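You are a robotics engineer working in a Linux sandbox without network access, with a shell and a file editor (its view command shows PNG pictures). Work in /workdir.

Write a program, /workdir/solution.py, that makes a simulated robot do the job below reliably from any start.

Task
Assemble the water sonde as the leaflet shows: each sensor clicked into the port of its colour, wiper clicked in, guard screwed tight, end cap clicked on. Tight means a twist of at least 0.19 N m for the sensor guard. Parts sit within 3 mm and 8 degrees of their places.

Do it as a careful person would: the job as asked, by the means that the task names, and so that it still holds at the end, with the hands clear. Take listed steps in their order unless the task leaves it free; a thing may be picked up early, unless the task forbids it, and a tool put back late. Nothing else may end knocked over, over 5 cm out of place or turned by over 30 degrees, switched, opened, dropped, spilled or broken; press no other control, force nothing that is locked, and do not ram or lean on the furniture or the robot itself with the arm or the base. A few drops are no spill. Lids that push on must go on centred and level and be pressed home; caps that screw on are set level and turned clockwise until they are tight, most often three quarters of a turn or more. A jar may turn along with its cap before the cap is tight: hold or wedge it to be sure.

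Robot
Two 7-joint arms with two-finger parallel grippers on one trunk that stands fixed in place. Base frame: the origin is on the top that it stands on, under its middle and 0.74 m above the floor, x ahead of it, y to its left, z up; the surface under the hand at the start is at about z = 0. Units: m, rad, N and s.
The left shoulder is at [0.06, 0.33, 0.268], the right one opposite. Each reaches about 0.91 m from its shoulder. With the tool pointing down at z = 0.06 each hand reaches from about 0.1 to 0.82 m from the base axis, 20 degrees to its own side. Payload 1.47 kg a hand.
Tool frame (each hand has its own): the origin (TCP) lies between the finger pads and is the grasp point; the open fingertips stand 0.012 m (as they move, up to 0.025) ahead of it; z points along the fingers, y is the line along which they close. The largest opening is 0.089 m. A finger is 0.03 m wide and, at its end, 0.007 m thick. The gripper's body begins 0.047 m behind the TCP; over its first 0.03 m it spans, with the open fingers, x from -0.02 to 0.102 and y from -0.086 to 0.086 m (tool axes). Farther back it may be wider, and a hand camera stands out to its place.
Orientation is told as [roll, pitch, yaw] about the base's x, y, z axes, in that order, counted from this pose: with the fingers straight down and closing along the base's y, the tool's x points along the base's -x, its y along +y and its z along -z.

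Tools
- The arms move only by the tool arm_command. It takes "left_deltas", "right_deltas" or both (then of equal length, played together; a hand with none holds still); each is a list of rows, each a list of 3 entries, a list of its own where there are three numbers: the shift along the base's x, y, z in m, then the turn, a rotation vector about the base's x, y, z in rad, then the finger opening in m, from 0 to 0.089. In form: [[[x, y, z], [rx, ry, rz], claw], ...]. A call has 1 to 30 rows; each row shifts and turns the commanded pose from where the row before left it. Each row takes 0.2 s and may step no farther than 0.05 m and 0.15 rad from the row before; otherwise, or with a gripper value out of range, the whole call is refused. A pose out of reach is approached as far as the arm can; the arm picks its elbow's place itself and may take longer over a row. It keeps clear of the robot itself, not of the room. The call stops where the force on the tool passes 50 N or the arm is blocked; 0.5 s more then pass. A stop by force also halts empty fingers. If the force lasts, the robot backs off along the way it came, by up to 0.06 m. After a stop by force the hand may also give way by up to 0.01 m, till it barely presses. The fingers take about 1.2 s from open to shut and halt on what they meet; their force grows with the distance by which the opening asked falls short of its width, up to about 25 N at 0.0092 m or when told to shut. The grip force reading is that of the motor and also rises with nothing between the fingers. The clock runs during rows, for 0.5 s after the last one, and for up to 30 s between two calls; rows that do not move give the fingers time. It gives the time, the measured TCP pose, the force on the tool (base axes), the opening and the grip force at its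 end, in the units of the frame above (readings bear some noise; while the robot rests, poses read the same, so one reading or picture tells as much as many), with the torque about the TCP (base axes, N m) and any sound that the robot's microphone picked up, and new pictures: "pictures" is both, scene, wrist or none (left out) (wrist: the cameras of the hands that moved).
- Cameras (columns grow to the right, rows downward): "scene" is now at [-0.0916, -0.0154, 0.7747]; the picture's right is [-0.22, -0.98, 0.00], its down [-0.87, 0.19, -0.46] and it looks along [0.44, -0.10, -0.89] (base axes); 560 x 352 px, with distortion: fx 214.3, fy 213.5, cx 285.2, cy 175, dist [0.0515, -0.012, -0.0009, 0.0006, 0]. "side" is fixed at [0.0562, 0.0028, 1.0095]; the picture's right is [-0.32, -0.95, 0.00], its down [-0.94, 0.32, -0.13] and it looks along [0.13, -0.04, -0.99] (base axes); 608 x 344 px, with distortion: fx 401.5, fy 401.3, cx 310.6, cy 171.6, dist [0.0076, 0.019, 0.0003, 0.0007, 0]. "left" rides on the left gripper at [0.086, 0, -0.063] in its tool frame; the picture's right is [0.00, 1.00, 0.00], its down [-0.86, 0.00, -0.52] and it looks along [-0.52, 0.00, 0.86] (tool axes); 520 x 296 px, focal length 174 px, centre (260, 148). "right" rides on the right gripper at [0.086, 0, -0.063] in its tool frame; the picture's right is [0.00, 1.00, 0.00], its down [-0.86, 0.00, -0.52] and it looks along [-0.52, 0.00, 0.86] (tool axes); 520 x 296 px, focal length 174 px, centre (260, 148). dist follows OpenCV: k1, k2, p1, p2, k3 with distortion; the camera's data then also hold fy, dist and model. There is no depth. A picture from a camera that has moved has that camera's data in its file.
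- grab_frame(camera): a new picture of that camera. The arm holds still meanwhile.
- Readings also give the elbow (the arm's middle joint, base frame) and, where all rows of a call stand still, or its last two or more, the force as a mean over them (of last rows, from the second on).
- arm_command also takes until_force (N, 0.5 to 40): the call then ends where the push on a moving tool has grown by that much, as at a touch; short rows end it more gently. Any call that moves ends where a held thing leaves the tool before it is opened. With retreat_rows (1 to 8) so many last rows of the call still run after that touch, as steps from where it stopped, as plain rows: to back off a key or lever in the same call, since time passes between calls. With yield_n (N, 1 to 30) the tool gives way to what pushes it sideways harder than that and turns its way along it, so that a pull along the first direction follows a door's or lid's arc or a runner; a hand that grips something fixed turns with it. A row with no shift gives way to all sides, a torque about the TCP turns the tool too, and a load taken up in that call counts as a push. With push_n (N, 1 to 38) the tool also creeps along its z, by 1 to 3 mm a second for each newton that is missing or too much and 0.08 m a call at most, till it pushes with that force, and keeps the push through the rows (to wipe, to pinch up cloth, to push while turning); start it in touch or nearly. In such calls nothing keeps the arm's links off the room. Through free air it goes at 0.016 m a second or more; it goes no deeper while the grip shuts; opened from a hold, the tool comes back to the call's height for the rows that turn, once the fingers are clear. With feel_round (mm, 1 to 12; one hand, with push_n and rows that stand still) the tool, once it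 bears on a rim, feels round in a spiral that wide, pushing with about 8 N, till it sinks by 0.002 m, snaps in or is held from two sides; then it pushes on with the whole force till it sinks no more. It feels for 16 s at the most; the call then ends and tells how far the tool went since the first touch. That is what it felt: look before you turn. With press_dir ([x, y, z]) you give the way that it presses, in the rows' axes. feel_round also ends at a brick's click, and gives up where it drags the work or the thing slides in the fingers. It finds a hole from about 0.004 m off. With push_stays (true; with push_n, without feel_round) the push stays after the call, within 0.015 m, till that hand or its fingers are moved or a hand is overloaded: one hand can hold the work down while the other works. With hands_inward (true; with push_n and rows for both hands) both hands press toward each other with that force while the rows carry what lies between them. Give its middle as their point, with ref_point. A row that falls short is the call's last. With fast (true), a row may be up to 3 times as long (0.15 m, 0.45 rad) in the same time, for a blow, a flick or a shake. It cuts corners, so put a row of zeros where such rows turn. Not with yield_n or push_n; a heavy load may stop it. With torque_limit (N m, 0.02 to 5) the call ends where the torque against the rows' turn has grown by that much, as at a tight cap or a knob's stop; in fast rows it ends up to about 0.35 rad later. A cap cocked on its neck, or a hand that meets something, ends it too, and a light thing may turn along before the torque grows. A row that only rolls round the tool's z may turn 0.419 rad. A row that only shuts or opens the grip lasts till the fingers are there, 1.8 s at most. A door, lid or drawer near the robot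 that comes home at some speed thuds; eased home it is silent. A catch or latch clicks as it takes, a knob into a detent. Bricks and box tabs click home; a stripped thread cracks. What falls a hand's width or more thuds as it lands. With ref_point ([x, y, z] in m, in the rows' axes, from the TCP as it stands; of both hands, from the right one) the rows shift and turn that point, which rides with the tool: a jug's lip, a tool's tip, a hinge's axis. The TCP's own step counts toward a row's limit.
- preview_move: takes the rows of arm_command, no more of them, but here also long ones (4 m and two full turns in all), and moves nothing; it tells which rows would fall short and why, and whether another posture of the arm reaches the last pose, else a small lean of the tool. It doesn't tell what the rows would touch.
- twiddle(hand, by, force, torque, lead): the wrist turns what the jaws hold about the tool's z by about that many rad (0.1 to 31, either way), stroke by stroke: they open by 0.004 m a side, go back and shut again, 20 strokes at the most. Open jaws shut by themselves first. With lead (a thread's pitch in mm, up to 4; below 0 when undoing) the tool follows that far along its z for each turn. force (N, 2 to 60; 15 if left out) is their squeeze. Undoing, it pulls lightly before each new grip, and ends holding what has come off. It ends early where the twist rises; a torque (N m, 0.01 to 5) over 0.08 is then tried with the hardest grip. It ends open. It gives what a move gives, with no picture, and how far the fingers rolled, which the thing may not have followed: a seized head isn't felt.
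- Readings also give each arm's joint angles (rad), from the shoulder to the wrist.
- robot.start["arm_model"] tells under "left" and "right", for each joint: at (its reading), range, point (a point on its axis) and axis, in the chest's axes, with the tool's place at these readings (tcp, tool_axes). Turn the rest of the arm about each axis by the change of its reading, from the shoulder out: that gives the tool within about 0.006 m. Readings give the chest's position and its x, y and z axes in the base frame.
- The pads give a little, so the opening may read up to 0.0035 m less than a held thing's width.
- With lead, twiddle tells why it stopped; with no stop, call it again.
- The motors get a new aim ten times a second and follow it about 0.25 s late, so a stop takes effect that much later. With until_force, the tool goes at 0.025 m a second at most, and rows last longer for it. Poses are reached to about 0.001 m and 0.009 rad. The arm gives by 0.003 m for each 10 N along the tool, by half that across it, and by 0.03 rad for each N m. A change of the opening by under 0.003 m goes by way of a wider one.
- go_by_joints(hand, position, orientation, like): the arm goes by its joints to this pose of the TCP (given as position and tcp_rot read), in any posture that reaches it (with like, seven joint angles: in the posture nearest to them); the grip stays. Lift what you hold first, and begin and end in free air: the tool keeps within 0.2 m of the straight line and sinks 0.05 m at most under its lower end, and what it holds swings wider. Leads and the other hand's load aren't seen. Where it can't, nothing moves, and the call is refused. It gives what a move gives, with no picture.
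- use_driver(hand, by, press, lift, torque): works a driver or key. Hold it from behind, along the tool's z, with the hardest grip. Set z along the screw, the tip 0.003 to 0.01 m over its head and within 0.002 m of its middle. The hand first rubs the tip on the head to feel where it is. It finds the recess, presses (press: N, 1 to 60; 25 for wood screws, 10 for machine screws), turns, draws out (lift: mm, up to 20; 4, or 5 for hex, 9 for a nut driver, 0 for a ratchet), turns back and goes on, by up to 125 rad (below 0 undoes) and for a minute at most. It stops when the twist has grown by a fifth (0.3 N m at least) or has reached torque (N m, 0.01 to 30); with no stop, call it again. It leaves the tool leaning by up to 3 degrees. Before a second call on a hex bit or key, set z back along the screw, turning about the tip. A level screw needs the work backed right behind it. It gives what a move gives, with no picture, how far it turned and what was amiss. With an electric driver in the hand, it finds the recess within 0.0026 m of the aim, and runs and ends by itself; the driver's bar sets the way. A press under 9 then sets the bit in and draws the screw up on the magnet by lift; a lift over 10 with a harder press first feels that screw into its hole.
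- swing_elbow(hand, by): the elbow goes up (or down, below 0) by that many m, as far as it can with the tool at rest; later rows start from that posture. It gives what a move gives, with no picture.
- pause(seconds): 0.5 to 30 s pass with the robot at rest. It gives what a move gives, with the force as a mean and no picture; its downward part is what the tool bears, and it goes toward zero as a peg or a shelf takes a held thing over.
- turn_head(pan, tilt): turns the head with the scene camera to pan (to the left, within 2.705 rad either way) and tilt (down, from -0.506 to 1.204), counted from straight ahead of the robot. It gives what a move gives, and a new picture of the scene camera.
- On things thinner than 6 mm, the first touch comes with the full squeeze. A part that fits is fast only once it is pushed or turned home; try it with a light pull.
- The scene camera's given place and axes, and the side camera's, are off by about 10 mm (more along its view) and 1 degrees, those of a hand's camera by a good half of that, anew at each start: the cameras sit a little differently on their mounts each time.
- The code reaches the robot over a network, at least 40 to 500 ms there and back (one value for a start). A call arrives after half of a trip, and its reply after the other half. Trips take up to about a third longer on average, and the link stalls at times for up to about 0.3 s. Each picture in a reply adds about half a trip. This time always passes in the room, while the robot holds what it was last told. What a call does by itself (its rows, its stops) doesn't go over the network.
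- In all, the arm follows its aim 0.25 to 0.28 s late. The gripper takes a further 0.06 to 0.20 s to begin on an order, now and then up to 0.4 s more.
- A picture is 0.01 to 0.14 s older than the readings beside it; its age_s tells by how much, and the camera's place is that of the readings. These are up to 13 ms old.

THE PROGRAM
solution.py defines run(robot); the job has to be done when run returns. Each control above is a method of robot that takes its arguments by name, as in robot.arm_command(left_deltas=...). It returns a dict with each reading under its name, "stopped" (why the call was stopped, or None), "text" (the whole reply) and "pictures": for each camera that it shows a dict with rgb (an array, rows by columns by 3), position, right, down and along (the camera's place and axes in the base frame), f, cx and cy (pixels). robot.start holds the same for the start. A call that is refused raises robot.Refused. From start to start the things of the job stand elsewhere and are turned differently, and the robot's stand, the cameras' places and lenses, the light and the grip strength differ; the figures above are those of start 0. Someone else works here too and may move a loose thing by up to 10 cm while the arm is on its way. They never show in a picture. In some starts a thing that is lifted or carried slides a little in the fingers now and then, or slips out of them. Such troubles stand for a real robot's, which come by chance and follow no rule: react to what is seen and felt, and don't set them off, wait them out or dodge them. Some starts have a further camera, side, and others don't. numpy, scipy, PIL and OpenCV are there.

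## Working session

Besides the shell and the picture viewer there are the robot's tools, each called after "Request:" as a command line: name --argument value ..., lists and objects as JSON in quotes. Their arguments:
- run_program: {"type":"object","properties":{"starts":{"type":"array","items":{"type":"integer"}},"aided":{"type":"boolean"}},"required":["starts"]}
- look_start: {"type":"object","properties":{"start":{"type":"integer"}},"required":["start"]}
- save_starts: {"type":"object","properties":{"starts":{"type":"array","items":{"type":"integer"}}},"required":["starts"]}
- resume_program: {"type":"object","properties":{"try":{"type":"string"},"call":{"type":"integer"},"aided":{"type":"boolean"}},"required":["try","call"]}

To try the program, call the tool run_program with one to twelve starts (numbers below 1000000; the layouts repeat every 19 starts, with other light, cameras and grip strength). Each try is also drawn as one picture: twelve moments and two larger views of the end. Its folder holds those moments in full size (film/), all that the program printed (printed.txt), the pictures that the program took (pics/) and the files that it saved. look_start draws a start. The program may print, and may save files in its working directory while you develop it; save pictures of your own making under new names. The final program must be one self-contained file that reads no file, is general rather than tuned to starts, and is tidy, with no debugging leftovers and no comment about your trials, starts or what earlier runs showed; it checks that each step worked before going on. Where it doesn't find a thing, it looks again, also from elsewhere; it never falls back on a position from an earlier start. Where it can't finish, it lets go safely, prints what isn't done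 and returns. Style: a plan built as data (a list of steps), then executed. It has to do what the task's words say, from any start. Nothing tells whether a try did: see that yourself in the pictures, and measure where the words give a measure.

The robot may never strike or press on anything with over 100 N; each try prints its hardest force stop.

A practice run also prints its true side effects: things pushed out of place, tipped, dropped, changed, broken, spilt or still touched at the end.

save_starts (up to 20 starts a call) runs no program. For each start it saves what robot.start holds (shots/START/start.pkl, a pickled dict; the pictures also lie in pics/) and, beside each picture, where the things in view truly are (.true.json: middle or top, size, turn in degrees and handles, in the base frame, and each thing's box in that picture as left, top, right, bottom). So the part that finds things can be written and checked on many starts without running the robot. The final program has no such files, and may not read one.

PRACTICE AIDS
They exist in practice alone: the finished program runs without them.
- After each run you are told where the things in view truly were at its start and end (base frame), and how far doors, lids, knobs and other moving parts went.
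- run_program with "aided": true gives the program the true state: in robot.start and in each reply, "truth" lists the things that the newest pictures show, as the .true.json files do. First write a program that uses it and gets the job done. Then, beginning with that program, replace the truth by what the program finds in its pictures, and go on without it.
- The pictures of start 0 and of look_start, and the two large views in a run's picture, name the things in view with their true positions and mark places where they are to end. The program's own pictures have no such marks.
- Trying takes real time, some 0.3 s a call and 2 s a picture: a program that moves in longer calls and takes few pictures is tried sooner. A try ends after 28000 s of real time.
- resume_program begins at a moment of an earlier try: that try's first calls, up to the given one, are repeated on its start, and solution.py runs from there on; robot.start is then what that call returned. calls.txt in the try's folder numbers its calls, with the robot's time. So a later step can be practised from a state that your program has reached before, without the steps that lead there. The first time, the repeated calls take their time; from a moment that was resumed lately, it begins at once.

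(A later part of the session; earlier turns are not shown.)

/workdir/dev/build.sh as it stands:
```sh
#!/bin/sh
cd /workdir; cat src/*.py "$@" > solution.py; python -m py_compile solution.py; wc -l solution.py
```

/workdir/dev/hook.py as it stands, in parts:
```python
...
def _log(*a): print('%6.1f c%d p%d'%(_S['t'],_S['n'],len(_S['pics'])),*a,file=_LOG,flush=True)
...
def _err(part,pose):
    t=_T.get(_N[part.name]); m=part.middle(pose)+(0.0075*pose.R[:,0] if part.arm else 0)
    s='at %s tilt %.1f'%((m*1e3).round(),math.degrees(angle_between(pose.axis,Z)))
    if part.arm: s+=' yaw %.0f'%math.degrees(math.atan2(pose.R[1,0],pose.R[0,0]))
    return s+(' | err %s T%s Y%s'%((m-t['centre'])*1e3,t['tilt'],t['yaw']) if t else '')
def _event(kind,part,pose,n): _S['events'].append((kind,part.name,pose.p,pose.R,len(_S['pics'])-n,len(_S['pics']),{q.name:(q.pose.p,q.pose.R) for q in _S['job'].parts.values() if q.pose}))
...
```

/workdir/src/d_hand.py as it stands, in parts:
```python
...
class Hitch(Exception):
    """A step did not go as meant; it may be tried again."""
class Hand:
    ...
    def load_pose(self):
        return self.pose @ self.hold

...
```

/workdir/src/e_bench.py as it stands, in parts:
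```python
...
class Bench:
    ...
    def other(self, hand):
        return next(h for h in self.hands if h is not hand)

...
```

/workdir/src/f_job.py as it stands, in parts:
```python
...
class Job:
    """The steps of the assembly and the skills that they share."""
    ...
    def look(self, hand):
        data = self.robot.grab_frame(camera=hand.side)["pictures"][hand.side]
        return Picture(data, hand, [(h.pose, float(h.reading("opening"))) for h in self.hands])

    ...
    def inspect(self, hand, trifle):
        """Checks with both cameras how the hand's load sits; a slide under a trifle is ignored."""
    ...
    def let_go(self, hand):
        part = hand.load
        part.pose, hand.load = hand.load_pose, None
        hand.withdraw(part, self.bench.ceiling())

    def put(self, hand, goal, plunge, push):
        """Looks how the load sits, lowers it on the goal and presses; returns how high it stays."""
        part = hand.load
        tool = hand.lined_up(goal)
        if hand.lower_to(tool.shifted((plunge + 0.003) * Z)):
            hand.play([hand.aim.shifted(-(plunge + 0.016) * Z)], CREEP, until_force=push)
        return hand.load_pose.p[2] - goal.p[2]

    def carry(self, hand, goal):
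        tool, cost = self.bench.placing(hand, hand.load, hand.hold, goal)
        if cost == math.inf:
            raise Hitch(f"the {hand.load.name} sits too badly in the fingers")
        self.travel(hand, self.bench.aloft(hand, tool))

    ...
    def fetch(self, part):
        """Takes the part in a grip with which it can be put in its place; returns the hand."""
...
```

```bash
cd /workdir && sed -n '/click the wiper/,/set the guard/p' runs/013_start9/dev.log | sed 's/  */ /g' | grep 'grasp\|inspect\|put\|found'| cut -c1-230; grep -h 'ELBOW\|FORCE' runs/013_start*/dev.log | head; grep -h 'there \(gr\|re\|ye\|bl\|wi\|en\)' runs/013_start*/dev.log | awk '{printf "%s:%s ",$5,$NF}'; grep -h 'offset\|FEEL' runs/013_start9/dev.log | sed 's/FEEL.*touch/FEEL/; s/stopped in.*one//; s/  */ /g' | cut -c1-140
cat > dev/exp3.py <<'E'


def _install(self, name):
    part = self.parts[name]
    hand = self.fetch(part)
    for trifle in (0.006,0.004,0.002):
        self.carry(hand, part.seat)
        self.inspect(hand, trifle)
        height = self.put(hand, part.seat, part.plunge, part.push)
        if not hand.clicked and height>0.003:
            hand.reply=r=self.robot.arm_command(**{hand.side+'_deltas':[[[0,0,0],[0,0,0],0.0]]*3},push_n=part.push,feel_round=4,press_dir=[0,0,-1])
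            _log('  FEEL',(hand.load_pose.p-part.seat.p)*1e3)
            hand.aim=hand.pose; height=hand.load_pose.p[2]-part.seat.p[2]
        if hand.clicked if name != "guard" else height < 0.003:
            part.seated = True
            self.let_go(hand)
            self.look(hand); self.look(self.bench.other(hand)); _event('after',part,part.seat,2); _log('  after',_err(part,part.seat))
            return
    raise Hitch(f"the {name} does not go in")
Job.install=_install
E
dev/build.sh dev/hook.py dev/exp3.py
```

```text
 535.2 c226 p63 found wiper at [302. 243. 67.] tilt 0.0 yaw -91 | err [ 0.5 -0.3 -0.6] T0 Y-90.0
 557.4 c235 p65 grasp left rot [ 0.1 -0.1 89. ] q [ 0.2 -0.7 0.2 2.9 0.1 0.9 -1.4] open 0.0148 foot [ 0.4 -0. 116. ] at [302. 243. 68.] tilt 0.1 yaw -91 | err [ 0.1 -0.4 -0.5] T0 Y-90.0
 568.0 c240 p67 inspect n1 q0.87 foot moved [-0. -0. 0.2] rot [ 0. 0.2 -3.3] at [302. 50. 250.] tilt 0.1 yaw -87 | err [ 0.1 -0.4 -0.5] T0 Y-89.0
 580.3 c246 p67 put left 10.9 mm, off [0.7 0.2] F [-0.5 -0.5 0.8] at [301. 50. 160.] tilt 0.1 yaw -90 | err [ 0.5 -0.8 -0.5] T1 Y-89.0
 195.2 c85 p30    ELBOW left [-0.0988, 0.1823, 0.4759]
 325.4 c136 p41    ELBOW left [-0.0983, 0.1987, 0.4818]
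 889.6 c390 p79    ELBOW left [-0.1156, 0.1767, 0.4496]
 893.3 c393 p81    ELBOW left [-0.1156, 0.1767, 0.4496]
 895.4 c394 p81    ELBOW left [-0.1156, 0.1767, 0.4496]
 896.7 c395 p81    ELBOW left [-0.1156, 0.1767, 0.4496]
 898.0 c396 p81    ELBOW left [-0.1156, 0.1767, 0.4496]
 899.3 c397 p81    ELBOW left [-0.1156, 0.1767, 0.4496]
 902.4 c398 p81    ELBOW left [-0.1156, 0.1767, 0.4496]
 902.4 c398 p81    FORCE right [-4.7, -0.9, 21.1]
green:0.77 green:0.64 red:0.81 red:0.57 red:0.82 red:0.51 yellow:0.82 yellow:0.81 blue:0.87 blue:0.43 wiper:0.75 wiper:0.86 end:0.87 end:0.62 green:0.88 green:0.81 red:0.90 red:0.87 red:0.94 red:0.88 yellow:0.89 yellow:0.89 blue:0.90 blue:0.86 wiper:0.82 wiper:0.85 end:0.92 end:0.76  173.1 c76 p28 offset [1.9 0.5 0. ] [ 2.6 0. 10.7]
 175.7 c77 p28 FEEL: [-0.0019, 0.0001, -0.0008]', 'heard: snap', ''] [-0.3 -0.4 -0.1] [-1.2 0.4 2.3]
 236.6 c106 p35 offset [ 0. -3. 0.] [ 1.6 -3.3 11.1]
 254.1 c107 p35 FEEL: [0.0007, 0.0001, -0.0018]'] [ 2.1 -3.2 9.1] [-2.3 1.3 7.6]
 367.7 c157 p46 offset [-0.9 -2.9 0. ] [ 0.1 -3.5 11.2]
 374.9 c158 p46 FEEL: [-0.0021, 0.0015, -0.0116]', 'heard: snap', ''] [ 0.1 -1.4 -0.4] [2. 1.5 1.1]
 436.6 c187 p53 offset [ 2.5 -0.4 0. ] [ 2.7 -0.7 11.3]
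 449.8 c188 p53 FEEL: [-0.0038, 0.0012, -0.0125]', 'heard: snap', ''] [-1.4 -1.1 -1.3] [ 0.1 -1.1 0.1]
 514.3 c217 p60 offset [ 1. -1.8 0. ] [-0.3 -1.1 0.1]
 580.3 c246 p67 offset [-1.6 2.5 0. ] [-1. 2.8 10.9]
 594.2 c247 p67 FEEL: [0.0002, 0.0036, -0.0125]', 'heard: snap', ''] [-0.7 5.5 -1.6] [-0.5 -2.1 0.8]
 660.4 c276 p74 offset [-2.4 -1.9 0. ] [-2.2 0.9 0.4]
 902.4 c398 p81 offset [ 0.3 -3. 0. ] [-0.7 0.5 -1.4]
1491 solution.py
```

Request:
run_program --starts '[0,3,4,6,8,10,12,14,1,7]' --aided true

```text
start 0: the program ran to its end; ended at 811 s after 399 calls; force stops 0; side effects: none; picture: runs/014_start0/film.png
truly, at the start (base frame, m): oxygen sensor middle [0.252, 0.138, 0.058], turned -90.0 degrees; turbidity sensor middle [0.252, 0.062, 0.055], turned -90.0 degrees; acidity sensor middle [0.252, 0.176, 0.052], turned -90.0 degrees; salinity sensor middle [0.252, 0.024, 0.049], turned -90.0 degrees; wiper middle [0.252, 0.093, 0.068], turned -90.0 degrees; sensor guard middle [0.27, -0.255, 0.069], turned 87.0 degrees; end cap middle [0.188, -0.384, 0.024], turned -56.0 degrees; sonde leaflet middle [0.582, -0.09, 0.133], turned -89.0 degrees; sonde body middle [0.252, -0.095, 0.059], turned -90.0 degrees; sonde kit board middle [0.307, -0.095, 0.013], turned -90.0 degrees
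truly, at the end (base frame, m): oxygen sensor middle [0.264, -0.107, 0.14], turned -105.0 degrees; turbidity sensor middle [0.264, -0.084, 0.137], turned 0.0 degrees; acidity sensor middle [0.24, -0.084, 0.134], turned -105.0 degrees; salinity sensor middle [0.24, -0.107, 0.131], turned -60.0 degrees; wiper middle [0.252, -0.103, 0.15], turned -90.0 degrees; sensor guard middle [0.252, -0.095, 0.155], turned 168.0 degrees; end cap middle [0.252, -0.095, 0.222], turned 4.0 degrees; sonde body middle [0.252, -0.095, 0.059], turned -90.0 degrees
While trying to click the end cap on: the end cap is not between the fingers.
The sonde is assembled.

start 3: the program ran to its end; ended at 1221 s after 486 calls; force stops 0; side effects: none; picture: runs/014_start3/film.png
truly, at the start (base frame, m): oxygen sensor middle [0.302, 0.188, 0.058], turned -90.0 degrees; turbidity sensor middle [0.302, 0.112, 0.055], turned -90.0 degrees; acidity sensor middle [0.302, 0.226, 0.052], turned -90.0 degrees; salinity sensor middle [0.302, 0.074, 0.049], turned -90.0 degrees; wiper middle [0.302, 0.143, 0.068], turned -90.0 degrees; sensor guard middle [0.137, -0.183, 0.029], turned 85.0 degrees; end cap middle [0.397, -0.228, 0.024], turned 113.0 degrees; sonde body middle [0.302, -0.045, 0.059], turned -90.0 degrees; sonde kit board middle [0.357, -0.045, 0.013], turned -90.0 degrees; sonde leaflet middle [0.628, -0.042, 0.133], turned -92.0 degrees
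truly, at the end (base frame, m): oxygen sensor middle [0.314, -0.057, 0.14], turned -102.0 degrees; turbidity sensor middle [0.314, -0.033, 0.137], turned 0.0 degrees; acidity sensor middle [0.29, -0.033, 0.134], turned -105.0 degrees; salinity sensor middle [0.29, -0.057, 0.131], turned -72.0 degrees; wiper middle [0.302, -0.052, 0.15], turned -92.0 degrees; sensor guard middle [0.411, 0.199, 0.04], turned 90.0 degrees; end cap middle [0.397, -0.228, 0.024], turned 112.0 degrees
While trying to set the guard on its thread: the guard slipped out of the fingers.
While trying to set the guard on its thread: the guard slipped out of the fingers.
While trying to set the guard on its thread: the guard could not be stood upright.
While trying to set the guard on its thread: the guard could not be stood upright.
Not done: set the guard on its thread; screw the guard tight; click the end cap on; take the hands away.

start 4: the program ran to its end; ended at 319 s after 137 calls; force stops 0; side effects: none; picture: runs/014_start4/film.png
truly, at the start (base frame, m): oxygen sensor middle [0.252, 0.288, 0.058], turned -90.0 degrees; turbidity sensor middle [0.252, 0.212, 0.055], turned -90.0 degrees; acidity sensor middle [0.252, 0.326, 0.052], turned -90.0 degrees; salinity sensor middle [0.252, 0.174, 0.049], turned -90.0 degrees; wiper middle [0.252, 0.243, 0.068], turned -90.0 degrees; sensor guard middle [0.186, 0.171, 0.069], turned -2.0 degrees; end cap middle [0.242, -0.268, 0.021], turned -111.0 degrees; sonde leaflet middle [0.576, 0.036, 0.133], turned -91.0 degrees; sonde body middle [0.252, 0.055, 0.059], turned -90.0 degrees; sonde kit board middle [0.307, 0.055, 0.013], turned -90.0 degrees
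truly, at the end (base frame, m): oxygen sensor middle [0.252, 0.288, 0.058], turned -90.0 degrees; turbidity sensor middle [0.252, 0.212, 0.055], turned -90.0 degrees; acidity sensor middle [0.24, 0.067, 0.134], turned 120.0 degrees; salinity sensor middle [0.24, 0.043, 0.131], turned -90.0 degrees; wiper middle [0.252, 0.243, 0.068], turned -90.0 degrees; sensor guard middle [0.199, 0.218, 0.069], turned -1.0 degrees; end cap middle [0.242, -0.268, 0.021], turned -111.0 degrees
While trying to click the yellow sensor into the yellow port: the yellow sensor lies where no hand can grip it.
While trying to click the yellow sensor into the yellow port: the yellow sensor lies where no hand can grip it.
While trying to click the yellow sensor into the yellow port: the yellow sensor lies where no hand can grip it.
While trying to click the yellow sensor into the yellow port: the yellow sensor lies where no hand can grip it.
Not done: click the yellow sensor into the yellow port; click the blue sensor into the blue port; click the wiper in; set the guard on its thread; screw the guard tight; click the end cap on; take the hands away.

start 6: the program ran to its end; ended at 778 s after 360 calls; force stops 0; side effects: none; picture: runs/014_start6/film.png
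truly, at the start (base frame, m): oxygen sensor middle [0.302, 0.238, 0.058], turned -90.0 degrees; turbidity sensor middle [0.302, 0.162, 0.055], turned -90.0 degrees; acidity sensor middle [0.302, 0.276, 0.052], turned -90.0 degrees; salinity sensor middle [0.302, 0.124, 0.049], turned -90.0 degrees; wiper middle [0.302, 0.193, 0.068], turned -90.0 degrees; sensor guard middle [0.225, -0.138, 0.069], turned 50.0 degrees; end cap middle [0.36, -0.166, 0.024], turned -96.0 degrees; sonde leaflet middle [0.632, 0.018, 0.133], turned -90.0 degrees; sonde body middle [0.302, 0.005, 0.059], turned -90.0 degrees; sonde kit board middle [0.357, 0.005, 0.013], turned -90.0 degrees
truly, at the end (base frame, m): oxygen sensor middle [0.314, -0.007, 0.14], turned -105.0 degrees; turbidity sensor middle [0.314, 0.017, 0.137], turned 8.0 degrees; acidity sensor middle [0.29, 0.017, 0.134], turned -105.0 degrees; salinity sensor middle [0.29, -0.007, 0.131], turned -75.0 degrees; wiper middle [0.302, -0.002, 0.15], turned -89.0 degrees; sensor guard middle [0.302, 0.005, 0.155], turned 85.0 degrees; end cap middle [0.302, 0.005, 0.222], turned -81.0 degrees
The sonde is assembled.

start 8: the program ran to its end; ended at 728 s after 353 calls; force stops 0; side effects: none; picture: runs/014_start8/film.png
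truly, at the start (base frame, m): oxygen sensor middle [0.302, 0.288, 0.058], turned -90.0 degrees; turbidity sensor middle [0.302, 0.212, 0.055], turned -90.0 degrees; acidity sensor middle [0.302, 0.326, 0.052], turned -90.0 degrees; salinity sensor middle [0.302, 0.174, 0.049], turned -90.0 degrees; wiper middle [0.302, 0.243, 0.068], turned -90.0 degrees; sensor guard middle [0.219, 0.212, 0.069], turned 139.0 degrees; end cap middle [0.398, -0.121, 0.024], turned 166.0 degrees; sonde body middle [0.302, 0.055, 0.059], turned -90.0 degrees; sonde kit board middle [0.357, 0.055, 0.013], turned -90.0 degrees; sonde leaflet middle [0.627, 0.055, 0.133], turned -90.0 degrees
truly, at the end (base frame, m): oxygen sensor middle [0.314, 0.044, 0.14], turned -105.0 degrees; turbidity sensor middle [0.314, 0.067, 0.137], turned -15.0 degrees; acidity sensor middle [0.291, 0.067, 0.134], turned -105.0 degrees; salinity sensor middle [0.291, 0.044, 0.131], turned -60.0 degrees; wiper middle [0.302, 0.048, 0.15], turned -90.0 degrees; sensor guard middle [0.302, 0.055, 0.155], turned 99.0 degrees; end cap middle [0.302, 0.055, 0.222], turned -164.0 degrees
The sonde is assembled.

start 10: the program ran to its end; ended at 878 s after 425 calls; force stops 0; side effects: none; picture: runs/014_start10/film.png
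truly, at the start (base frame, m): oxygen sensor middle [0.302, 0.138, 0.058], turned -90.0 degrees; turbidity sensor middle [0.302, 0.062, 0.055], turned -90.0 degrees; acidity sensor middle [0.302, 0.176, 0.052], turned -90.0 degrees; salinity sensor middle [0.302, 0.024, 0.049], turned -90.0 degrees; wiper middle [0.302, 0.093, 0.068], turned -90.0 degrees; sensor guard middle [0.281, -0.496, 0.029], turned 177.0 degrees; end cap middle [0.339, -0.323, 0.024], turned -172.0 degrees; sonde body middle [0.302, -0.095, 0.059], turned -90.0 degrees; sonde kit board middle [0.357, -0.095, 0.013], turned -90.0 degrees; collection tube middle [0.484, -0.15, 0.755], turned -90.0 degrees; collection tube middle [0.484, -0.19, 0.755], turned -90.0 degrees; collection tube middle [0.484, -0.23, 0.755], turned -90.0 degrees; collection tube middle [0.484, -0.27, 0.755], turned -90.0 degrees; sonde leaflet middle [0.627, -0.095, 0.133], turned -90.0 degrees
truly, at the end (base frame, m): oxygen sensor middle [0.314, -0.107, 0.14], turned -105.0 degrees; turbidity sensor middle [0.314, -0.083, 0.137], turned 0.0 degrees; acidity sensor middle [0.29, -0.083, 0.134], turned -105.0 degrees; salinity sensor middle [0.29, -0.107, 0.131], turned -60.0 degrees; wiper middle [0.302, -0.102, 0.15], turned -91.0 degrees; sensor guard middle [0.302, -0.095, 0.155], turned 10.0 degrees; end cap middle [0.302, -0.095, 0.222], turned -127.0 degrees; sonde body middle [0.302, -0.095, 0.059], turned -90.0 degrees
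The sonde is assembled.

start 12: the program ran to its end; ended at 967 s after 458 calls; force stops 0; side effects: none; picture: runs/014_start12/film.png
truly, at the start (base frame, m): oxygen sensor middle [0.302, 0.288, 0.058], turned -90.0 degrees; turbidity sensor middle [0.302, 0.212, 0.055], turned -90.0 degrees; acidity sensor middle [0.302, 0.326, 0.052], turned -90.0 degrees; salinity sensor middle [0.302, 0.174, 0.049], turned -90.0 degrees; wiper middle [0.302, 0.243, 0.068], turned -90.0 degrees; sensor guard middle [0.362, -0.153, 0.069], turned 159.0 degrees; end cap middle [0.305, -0.272, 0.02], turned -52.0 degrees; sonde leaflet middle [0.627, 0.055, 0.133], turned -90.0 degrees; sonde body middle [0.302, 0.055, 0.059], turned -90.0 degrees; sonde kit board middle [0.357, 0.055, 0.013], turned -90.0 degrees
truly, at the end (base frame, m): oxygen sensor middle [0.314, 0.043, 0.14], turned -105.0 degrees; turbidity sensor middle [0.314, 0.067, 0.137], turned 0.0 degrees; acidity sensor middle [0.29, 0.067, 0.134], turned -105.0 degrees; salinity sensor middle [0.29, 0.043, 0.131], turned -61.0 degrees; wiper middle [0.302, 0.048, 0.15], turned -89.0 degrees; sensor guard middle [0.302, 0.055, 0.155], turned -141.0 degrees; end cap middle [0.302, 0.055, 0.222], turned -43.0 degrees
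While trying to click the end cap on: the end cap sits too badly in the fingers.
While trying to click the end cap on: the end cap sits too badly in the fingers.
The sonde is assembled.

start 14: the program ran to its end; ended at 755 s after 360 calls; force stops 0; side effects: none; picture: runs/014_start14/film.png
truly, at the start (base frame, m): oxygen sensor middle [0.302, 0.188, 0.058], turned -90.0 degrees; turbidity sensor middle [0.302, 0.112, 0.055], turned -90.0 degrees; acidity sensor middle [0.302, 0.226, 0.052], turned -90.0 degrees; salinity sensor middle [0.302, 0.074, 0.049], turned -90.0 degrees; wiper middle [0.302, 0.143, 0.068], turned -90.0 degrees; sensor guard middle [0.368, -0.315, 0.069], turned 100.0 degrees; end cap middle [0.2, -0.236, 0.021], turned -169.0 degrees; sonde body middle [0.302, -0.045, 0.059], turned -90.0 degrees; sonde kit board middle [0.357, -0.045, 0.013], turned -90.0 degrees; sonde leaflet middle [0.633, -0.032, 0.133], turned -90.0 degrees
truly, at the end (base frame, m): oxygen sensor middle [0.314, -0.057, 0.14], turned -105.0 degrees; turbidity sensor middle [0.314, -0.034, 0.137], turned 0.0 degrees; acidity sensor middle [0.29, -0.034, 0.134], turned -105.0 degrees; salinity sensor middle [0.29, -0.057, 0.131], turned -75.0 degrees; wiper middle [0.302, -0.052, 0.15], turned -89.0 degrees; sensor guard middle [0.302, -0.045, 0.155], turned 175.0 degrees; end cap middle [0.302, -0.045, 0.222], turned 146.0 degrees
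The sonde is assembled.

start 1: the program ran to its end; ended at 866 s after 423 calls; force stops 0; side effects: sonde guard is still touched; sonde end is still touched; picture: runs/014_start1/film.png
truly, at the start (base frame, m): oxygen sensor middle [0.302, 0.288, 0.058], turned -90.0 degrees; turbidity sensor middle [0.302, 0.212, 0.055], turned -90.0 degrees; acidity sensor middle [0.302, 0.326, 0.052], turned -90.0 degrees; salinity sensor middle [0.302, 0.174, 0.049], turned -90.0 degrees; wiper middle [0.302, 0.243, 0.068], turned -90.0 degrees; sensor guard middle [0.257, -0.113, 0.069], turned 91.0 degrees; end cap middle [0.4, -0.126, 0.024], turned -51.0 degrees; sonde leaflet middle [0.632, 0.044, 0.133], turned -91.0 degrees; sonde body middle [0.302, 0.055, 0.059], turned -90.0 degrees; sonde kit board middle [0.357, 0.055, 0.013], turned -90.0 degrees
truly, at the end (base frame, m): oxygen sensor middle [0.313, 0.043, 0.14], turned -102.0 degrees; turbidity sensor middle [0.313, 0.066, 0.137], turned -1.0 degrees; acidity sensor middle [0.29, 0.066, 0.134], turned -105.0 degrees; salinity sensor middle [0.29, 0.043, 0.131], turned -61.0 degrees; wiper middle [0.304, 0.047, 0.15], turned -75.0 degrees; sensor guard middle [0.302, 0.054, 0.155], turned 141.0 degrees; end cap middle [0.296, 0.043, 0.23], turned -22.0 degrees; sonde body middle [0.302, 0.054, 0.059], turned -90.0 degrees; sonde kit board middle [0.357, 0.055, 0.013], turned -90.0 degrees; sonde leaflet middle [0.632, 0.044, 0.133], turned -91.0 degrees
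While trying to click the end cap on: the end cap does not go in.
While trying to click the end cap on: the end cap does not go in.
CRASH IndexError('list index out of range')

start 7: the program ran to its end; ended at 458 s after 203 calls; force stops 0; side effects: none; picture: runs/014_start7/film.png
truly, at the start (base frame, m): oxygen sensor middle [0.252, 0.238, 0.058], turned -90.0 degrees; turbidity sensor middle [0.252, 0.162, 0.055], turned -90.0 degrees; acidity sensor middle [0.252, 0.276, 0.052], turned -90.0 degrees; salinity sensor middle [0.252, 0.124, 0.049], turned -90.0 degrees; wiper middle [0.252, 0.193, 0.068], turned -90.0 degrees; sensor guard middle [0.339, -0.275, 0.069], turned -78.0 degrees; end cap middle [0.169, -0.233, 0.024], turned -41.0 degrees; sonde leaflet middle [0.577, 0.005, 0.133], turned -90.0 degrees; sonde body middle [0.252, 0.005, 0.059], turned -90.0 degrees; sonde kit board middle [0.307, 0.005, 0.013], turned -90.0 degrees
truly, at the end (base frame, m): oxygen sensor middle [0.252, 0.238, 0.058], turned -90.0 degrees; turbidity sensor middle [0.264, 0.017, 0.137], turned 0.0 degrees; acidity sensor middle [0.24, 0.017, 0.134], turned -105.0 degrees; salinity sensor middle [0.24, -0.007, 0.131], turned -75.0 degrees; wiper middle [0.252, 0.193, 0.068], turned -90.0 degrees; sensor guard middle [0.339, -0.275, 0.069], turned -78.0 degrees; end cap middle [0.169, -0.233, 0.024], turned -41.0 degrees
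While trying to click the blue sensor into the blue port: the blue sensor is not between the fingers.
While trying to click the blue sensor into the blue port: the blue sensor is not between the fingers.
While trying to click the blue sensor into the blue port: the blue sensor is not between the fingers.
While trying to click the blue sensor into the blue port: the blue sensor is not between the fingers.
Not done: click the blue sensor into the blue port; click the wiper in; set the guard on its thread; screw the guard tight; click the end cap on; take the hands away.
```

```bash
cd /workdir && ls && wc -l src/*.py dev/*.py && ls runs
```

```text
__pycache__
dev
pics
runs
shots
solution.py
src
start0
view
   155 src/a_geometry.py
   214 src/b_parts.py
   311 src/c_vision.py
   154 src/d_hand.py
   188 src/e_bench.py
   378 src/f_job.py
    48 dev/base.py
    76 dev/collect.py
    20 dev/ev.py
    34 dev/exp1.py
    24 dev/exp2.py
    20 dev/exp3.py
    71 dev/hook.py
    30 dev/load.py
    16 dev/mont.py
    17 dev/ms.py
     7 dev/pv.py
    13 dev/rect.py
    14 dev/t1.py
    18 dev/t2.py
    16 dev/t3.py
    15 dev/t4.py
    14 dev/t5.py
     8 dev/t6.py
     4 dev/t7.py
    28 dev/t8.py
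    10 dev/t9.py
    82 dev/v1.py
   129 dev/v2.py
  2114 total
002_start5
004_start7
005_start5
006_start5
007_start5
008_start1
008_start13
008_start15
008_start16
008_start17
008_start18
008_start2
008_start6
009_start3
010_start0
010_start10
010_start11
010_start26
010_start33
010_start4
010_start8
010_start9
011_start4
011_start8
012_start5
012_start9
013_start5
013_start9
014_start0
014_start1
014_start10
014_start12
014_start14
014_start3
014_start4
014_start6
014_start7
014_start8
```

```bash
cd /workdir && cat src/a_geometry.py src/b_parts.py
```

```text
"""Assembles the water sonde: four sensors, the wiper, the guard and the end cap.

Every part is found with the hand cameras, which are first calibrated on the coloured
ports of the sonde body.  Lengths are in metres, angles in radians, forces in newtons.
"""
import functools
import itertools
import math
from dataclasses import dataclass, replace

import cv2
import numpy as np
from scipy import ndimage
from scipy.optimize import least_squares
from scipy.spatial.distance import cdist
from scipy.spatial.transform import Rotation

# ---------------------------------------------------------------------------- geometry

X, Y, Z = np.eye(3)
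ZERO = np.zeros(3)
FINGERS_DOWN = np.diag([-1.0, 1.0, -1.0])
norm = np.linalg.norm


def unit(v):
    return v / np.maximum(norm(v, axis=-1, keepdims=True), 1e-12)


def turn(rotvec):
    return cv2.Rodrigues(np.asarray(rotvec, float))[0]


def rotvec_of(matrix):
    return Rotation.from_matrix(matrix).as_rotvec()


def angle_between(a, b):
    return math.atan2(norm(np.cross(a, b)), np.dot(a, b))


def swing(a, b):
    """The shortest rotation that takes direction a to direction b."""
    normal = np.cross(a, b)
    if norm(normal) < 1e-9:
        normal = np.cross(a, X if abs(a[0]) < 0.9 else Y)
    return turn(unit(normal) * angle_between(a, b))


def wrapped(angle):
    return (angle + math.pi) % (2 * math.pi) - math.pi


def heading(angles):
    """Level unit vectors at these angles."""
    return np.stack([np.cos(angles), np.sin(angles), np.zeros_like(angles)], -1)


def round_the_clock(count):
    return np.arange(count) * 2 * math.pi / count


class Pose:
    """A rigid frame with origin p whose axes are the columns of R."""

    def __init__(self, p=ZERO, R=np.eye(3)):
        self.p, self.R = np.array(p, float), np.array(R, float)

    def __matmul__(self, other):
        return Pose(self.p + self.R @ other.p, self.R @ other.R)

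    @property
    def axis(self):
        return self.R[:, 2]

    def inverse(self):
        return Pose(-self.R.T @ self.p, self.R.T)

    def to_world(self, points):
        return np.asarray(points) @ self.R.T + self.p

    def to_local(self, points):
        return (np.asarray(points) - self.p) @ self.R

    def shifted(self, shift):
        return Pose(self.p + shift, self.R)

    def turned(self, rotvec, centre):
        R = turn(rotvec)
        return Pose(centre + R @ (self.p - centre), R @ self.R)

    def toward(self, other, share):
        return Pose(self.p + share * (other.p - self.p),
                    turn(share * rotvec_of(other.R @ self.R.T)) @ self.R)

    def gap(self, other):
        """Distance and angle to another pose."""
        return norm(other.p - self.p), norm(rotvec_of(other.R @ self.R.T))


def pointing_down(yaw, lean=0.0, roll=0.0):
    """Tool axes for downward fingers, leant about the closing line and rolled across it."""
    return turn(yaw * Z) @ FINGERS_DOWN @ turn(lean * Y) @ turn(roll * X)


class Chain:
    """Kinematics of one arm."""

    MARGINS = np.array([0.3, 0.08, 0.0, 0.05, 0.3, 0.08, 0.7])
    FREE = [0, 1, 3, 4, 5, 6]

    def __init__(self, start, side):
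        model = start["arm_model"][side]
        chest = Pose(start["chest position"], np.array(start["chest axes"]).T)
        self.at = np.array(model["at"])
        self.low, self.high = np.array(model["range"]).T
        self.points = chest.to_world(model["point"])
        self.axes = unit(np.array(model["axis"]) @ chest.R.T)
        self.tool = chest @ Pose(model["tcp"], np.array(model["tool_axes"]).T)
        self.shoulder = self.points[0]

    def forward(self, joints):
        """The tool's pose, and a point and the axis of each joint."""
        frame, points, axes = Pose(), [], []
        for point, axis, change in zip(self.points, self.axes, joints - self.at):
            points.append(frame.to_world(point))
            axes.append(frame.R @ axis)
            frame = frame.turned(axes[-1] * change, points[-1])
        return frame @ self.tool, np.array(points), np.array(axes)

    def links(self, joints):
        """Points along the arm, from the elbow to the back of the gripper."""
        tool, points, _ = self.forward(joints)
        corners = [points[3], points[5], points[6], tool.to_world(-0.15 * Z)]
        return np.vstack([np.linspace(a, b, 7) for a, b in itertools.pairwise(corners)])

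    def solve(self, pose):
        """Joint angles for this tool pose with the elbow up, or None if out of easy reach."""
        reach = pose.p - 0.25 * pose.axis - self.shoulder
        bearing = math.atan2(reach[1], reach[0])
        joints = np.array([bearing * self.axes[0, 2], -0.3, 0.0, 2.3, 0.0, 1.1, 0.0])
        first, _, axes = self.forward(joints)
        twist = rotvec_of(swing(pose.axis, first.axis) @ pose.R @ first.R.T)
        joints[6] = twist @ axes[6]
        for _ in range(40):
            tool, points, axes = self.forward(joints)
            error = np.r_[pose.p - tool.p, 0.3 * rotvec_of(pose.R @ tool.R.T)]
            if norm(error) < 2e-4:
                joints[6] = wrapped(joints[6])
                inside = (joints > self.low + self.MARGINS) & (joints < self.high - self.MARGINS)
                return joints if inside.all() else None
            slopes = np.hstack([np.cross(axes, tool.p - points), 0.3 * axes])[self.FREE]
            step = np.linalg.solve(slopes @ slopes.T + 1e-5 * np.eye(6), slopes @ error)
            joints[self.FREE] += step * min(1.0, 0.35 / abs(step).max())
        return None


# ---------------------------------------------------------------------------- the kit

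HUES = {"red": 0, "copper": 21, "yellow": 50, "green": 138, "blue": 226}  # degrees
SENSOR_LENGTHS = {"green": 0.067, "red": 0.073, "yellow": 0.079, "blue": 0.085}
BOARD_HEIGHT = 0.010
FACE_HEIGHT = 0.108  # of the face that holds the ports
PORT_CIRCLE = 0.0165
PORT_RING = (0.0049, 0.0078)
STUB = 0.011  # so deep a sensor or the wiper sits in its port or in the rack
THREAD_START = 0.008  # so far under the face the guard's foot meets the thread
THREAD_PITCH = 0.002
THREAD_TURNS = 2
GUARD_LENGTH = 0.118
CAP_PLUG = 0.006


@dataclass(frozen=True)
class Drum:
    """A cylinder between two heights on the z axis."""

    low: float
    high: float
    radius: float
    colour: str = "any"


BODY = [Drum(-0.098, -0.082, 0.070), Drum(-0.082, -0.060, 0.036), Drum(-0.060, 0.0, 0.0295)]
RACK = [Drum(-0.005, STUB - 0.002, 0.019)]  # its stretch round one hole


@dataclass
class Solid:
    """Drums on a common axis, at some pose."""

    pose: Pose
    drums: list

    def sizes(self):
        return np.array([(d.low, d.high, d.radius) for d in self.drums]).T[:, :, None]

    def distance(self, points):
        """How far outside the solid each point lies."""
        local = self.pose.to_local(points)
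        low, high, radius = self.sizes()
        beside = norm(local[:, :2], axis=1) - radius
        beyond = np.maximum(low - local[:, 2], local[:, 2] - high)
        outside = np.hypot(np.maximum(beside, 0), np.maximum(beyond, 0))
        return (outside + np.minimum(np.maximum(beside, beyond), 0)).min(0)

    def rims(self):
        """Points round both ends of every drum."""
        spokes = heading(round_the_clock(16))
        return self.pose.to_world(np.vstack(
            [spokes * d.radius + height * Z for d in self.drums for height in (d.low, d.high)]))

    def first_hit(self, eye, points):
        """For rays from the eye through the points: the first drum met (or -1) and its distance."""
        rays, eye = unit(points - eye) @ self.pose.R + 1e-12, self.pose.to_local(eye)
        low, high, radius = self.sizes()
        a, b = (rays[:, :2] ** 2).sum(1), rays[:, :2] @ eye[:2]
        square = b * b - a * (eye[:2] @ eye[:2] - radius ** 2)
        root = np.sqrt(np.maximum(square, 0))
        ends = (low - eye[2]) / rays[:, 2], (high - eye[2]) / rays[:, 2]
        enter = np.maximum((-b - root) / a, np.minimum(*ends))
        leave = np.minimum((-b + root) / a, np.maximum(*ends))
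        depth = np.where((square > 0) & (0 < enter) & (enter < leave), enter, np.inf)
        return np.where(np.isfinite(depth.min(0)), depth.argmin(0), -1), depth.min(0)

    def outline(self, eye):
        """The colour borders that the eye sees: points, outward normals and the colour inside."""
        local_eye = self.pose.to_local(eye)
        bearing, distance = math.atan2(local_eye[1], local_eye[0]), norm(local_eye[:2])
        points, tangents, owners = [], [], []
        for index, drum in enumerate(self.drums):
            spokes = heading(round_the_clock(max(16, round(drum.radius * 2000))))
            curves = [(spokes * drum.radius + height * Z, np.cross(Z, spokes))
                      for height in (drum.low, drum.high)]
            if distance > 1.1 * drum.radius:
                line = np.arange(drum.low + 0.002, drum.high - 0.001, 0.0025)[:, None] * Z
                flanks = heading(bearing + np.array([-1, 1]) * math.acos(drum.radius / distance))
                curves += [(line + flank * drum.radius, 0 * line + Z) for flank in flanks]
            for curve, tangent in curves:
                points.append(curve)
                tangents.append(tangent)
                owners += [index] * len(curve)
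        points = self.pose.to_world(np.vstack(points))
        normals = unit(np.cross(points - eye, np.vstack(tangents) @ self.pose.R.T))
        behind, ahead = (self.first_hit(eye, points + shift * normals)[0] for shift in (-1e-4, 1e-4))
        reverse = behind != owners
        normals[reverse] *= -1
        inside, outside = np.where(reverse, ahead, behind), np.where(reverse, behind, ahead)
        colours = np.array([d.colour for d in self.drums] + ["none"])
        inner, outer = colours[inside], colours[outside]
        distinct = (outer == "none") | ((inner != "black") & (outer != "bars") & (inner != outer))
        keep = (inside == owners) & (inner != "any") & (inner != "bars") & distinct
        return points[keep], normals[keep], inner[keep]


@dataclass(eq=False)
class Part:
    """A loose part.  Its frame has the origin at the foot and z toward the top."""

    name: str
    colour: str
    drums: list
    width: float  # where it is gripped
    bite: float  # how far down from the top the fingertips reach
    gap: float  # air wanted between the part and each open finger
    push: float  # force with which it is put in its place
    plunge: float  # how deep it goes into its place
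    arm: Solid = None  # a piece that stands out along the part's x
    pose: Pose = None  # where it was last seen
    seat: Pose = None  # where it is to be put
    holder: Pose = None  # where it stood in the rack
    seated: bool = False

    @property
    def length(self):
        return self.drums[-1].high

    @property
    def radius(self):
        return max(d.radius for d in self.drums)

    @property
    def plumb(self):
        """The tilt that is too slight to be told from standing upright."""
        return 0.003 / self.length

    @property
    def wide(self):
        """The opening with which the fingers come down round it."""
        return self.width + 2 * self.gap

    @property
    def loose(self):
        """The opening with which they leave it."""
        return self.width + self.gap

    @property
    def painted(self):
        return [d for d in self.drums if d.colour in (self.colour, "bars")]

    def middle(self, pose):
        return pose.to_world(self.length / 2 * Z)

    def solids(self, pose):
        trunk = [Solid(pose, self.drums)]
        return trunk + [Solid(pose @ self.arm.pose, self.arm.drums)] if self.arm else trunk


def make_parts():
    """The loose parts by name."""
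    stub = Drum(0.0, STUB, 0.0035)
    parts = [Part(f"{colour} sensor", colour,
                  [stub, Drum(STUB, 0.018, 0.0068), Drum(0.018, top - 0.006, 0.0068, colour),
                   Drum(top - 0.006, top - 0.0015, 0.0068, "black"),
                   Drum(top - 0.0005, top, 0.0035, "pale")],
                  width=0.014, bite=0.015, gap=0.008, push=10, plunge=STUB)
             for colour, top in SENSOR_LENGTHS.items()]
    parts += [
        Part("wiper", "black",
             [stub, Drum(STUB, 0.089, 0.0055, "black"), Drum(0.089, 0.105, 0.0072, "black")],
             width=0.015, bite=0.015, gap=0.008, push=10, plunge=STUB,
             arm=Solid(Pose(0.096 * Z, swing(Z, X)), [Drum(0.005, 0.0225, 0.0028, "black")])),
        Part("guard", "copper",
             [Drum(0.0, 0.028, 0.029, "copper"), Drum(0.028, 0.088, 0.028, "bars"),
              Drum(0.088, GUARD_LENGTH, 0.0293, "copper")],
             width=0.059, bite=0.033, gap=0.013, push=6, plunge=THREAD_START),
        Part("end cap", "black",
             [Drum(0.0, CAP_PLUG, 0.0255, "black"), Drum(CAP_PLUG, 0.0115, 0.0293, "black"),
              Drum(0.0115, 0.0275, 0.0108, "black")],
             width=0.022, bite=0.0125, gap=0.010, push=22, plunge=CAP_PLUG)]
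    return {part.name: part for part in parts}


# ---------------------------------------------------------------------------- the gripper

WIDE_OPEN = 0.089
LENS = np.array([0.086, 0.0, -0.063])  # the hand camera's place in the tool frame


def fingertip(opening):
    """How far the fingertips stand ahead of the TCP; they swing on links as they open."""
    return math.sqrt(0.055 ** 2 - (opening / 2 - 0.009) ** 2) - 0.030


def gripper_boxes(opening):
    """Boxes that hold the fingers, the housing and the camera, as ranges along the tool's axes."""
    tip, pad = fingertip(opening), opening / 2
    finger = [(0.015, 0.0075, tip - 0.012, tip), (0.016, 0.012, tip - 0.036, tip - 0.012),
              (0.016, 0.024, tip - 0.048, tip - 0.036), (0.019, 0.042, -0.077, tip - 0.048)]
    boxes = [((-half, half), (side * pad, side * (pad + thickness)), (back, front))
             for half, thickness, back, front in finger for side in (-1, 1)]
    return boxes + [((-0.02, 0.02), (-0.03, 0.03), (-0.077, -0.047)),
                    ((0.06, 0.104), (-0.047, 0.047), (-0.077, -0.047)),
                    ((-0.04, 0.104), (-0.06, 0.06), (-0.16, -0.077))]


@functools.cache
def gripper_points(opening):
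    """Points all over the gripper's surface, in the tool frame."""
    points = []
    for box in gripper_boxes(opening):
        step = 0.004 if box[2][1] > -0.005 else 0.013
        counts = [math.ceil(abs(b - a) / step) + 1 for a, b in box]
        grid = np.stack(np.meshgrid(*(np.linspace(a, b, n) for (a, b), n in zip(box, counts)),
                                    indexing="ij"), -1)
        surface = np.ones(counts, bool)
        surface[1:-1, 1:-1, 1:-1] = False
        points.append(grid[surface])
    return np.vstack(points)
```

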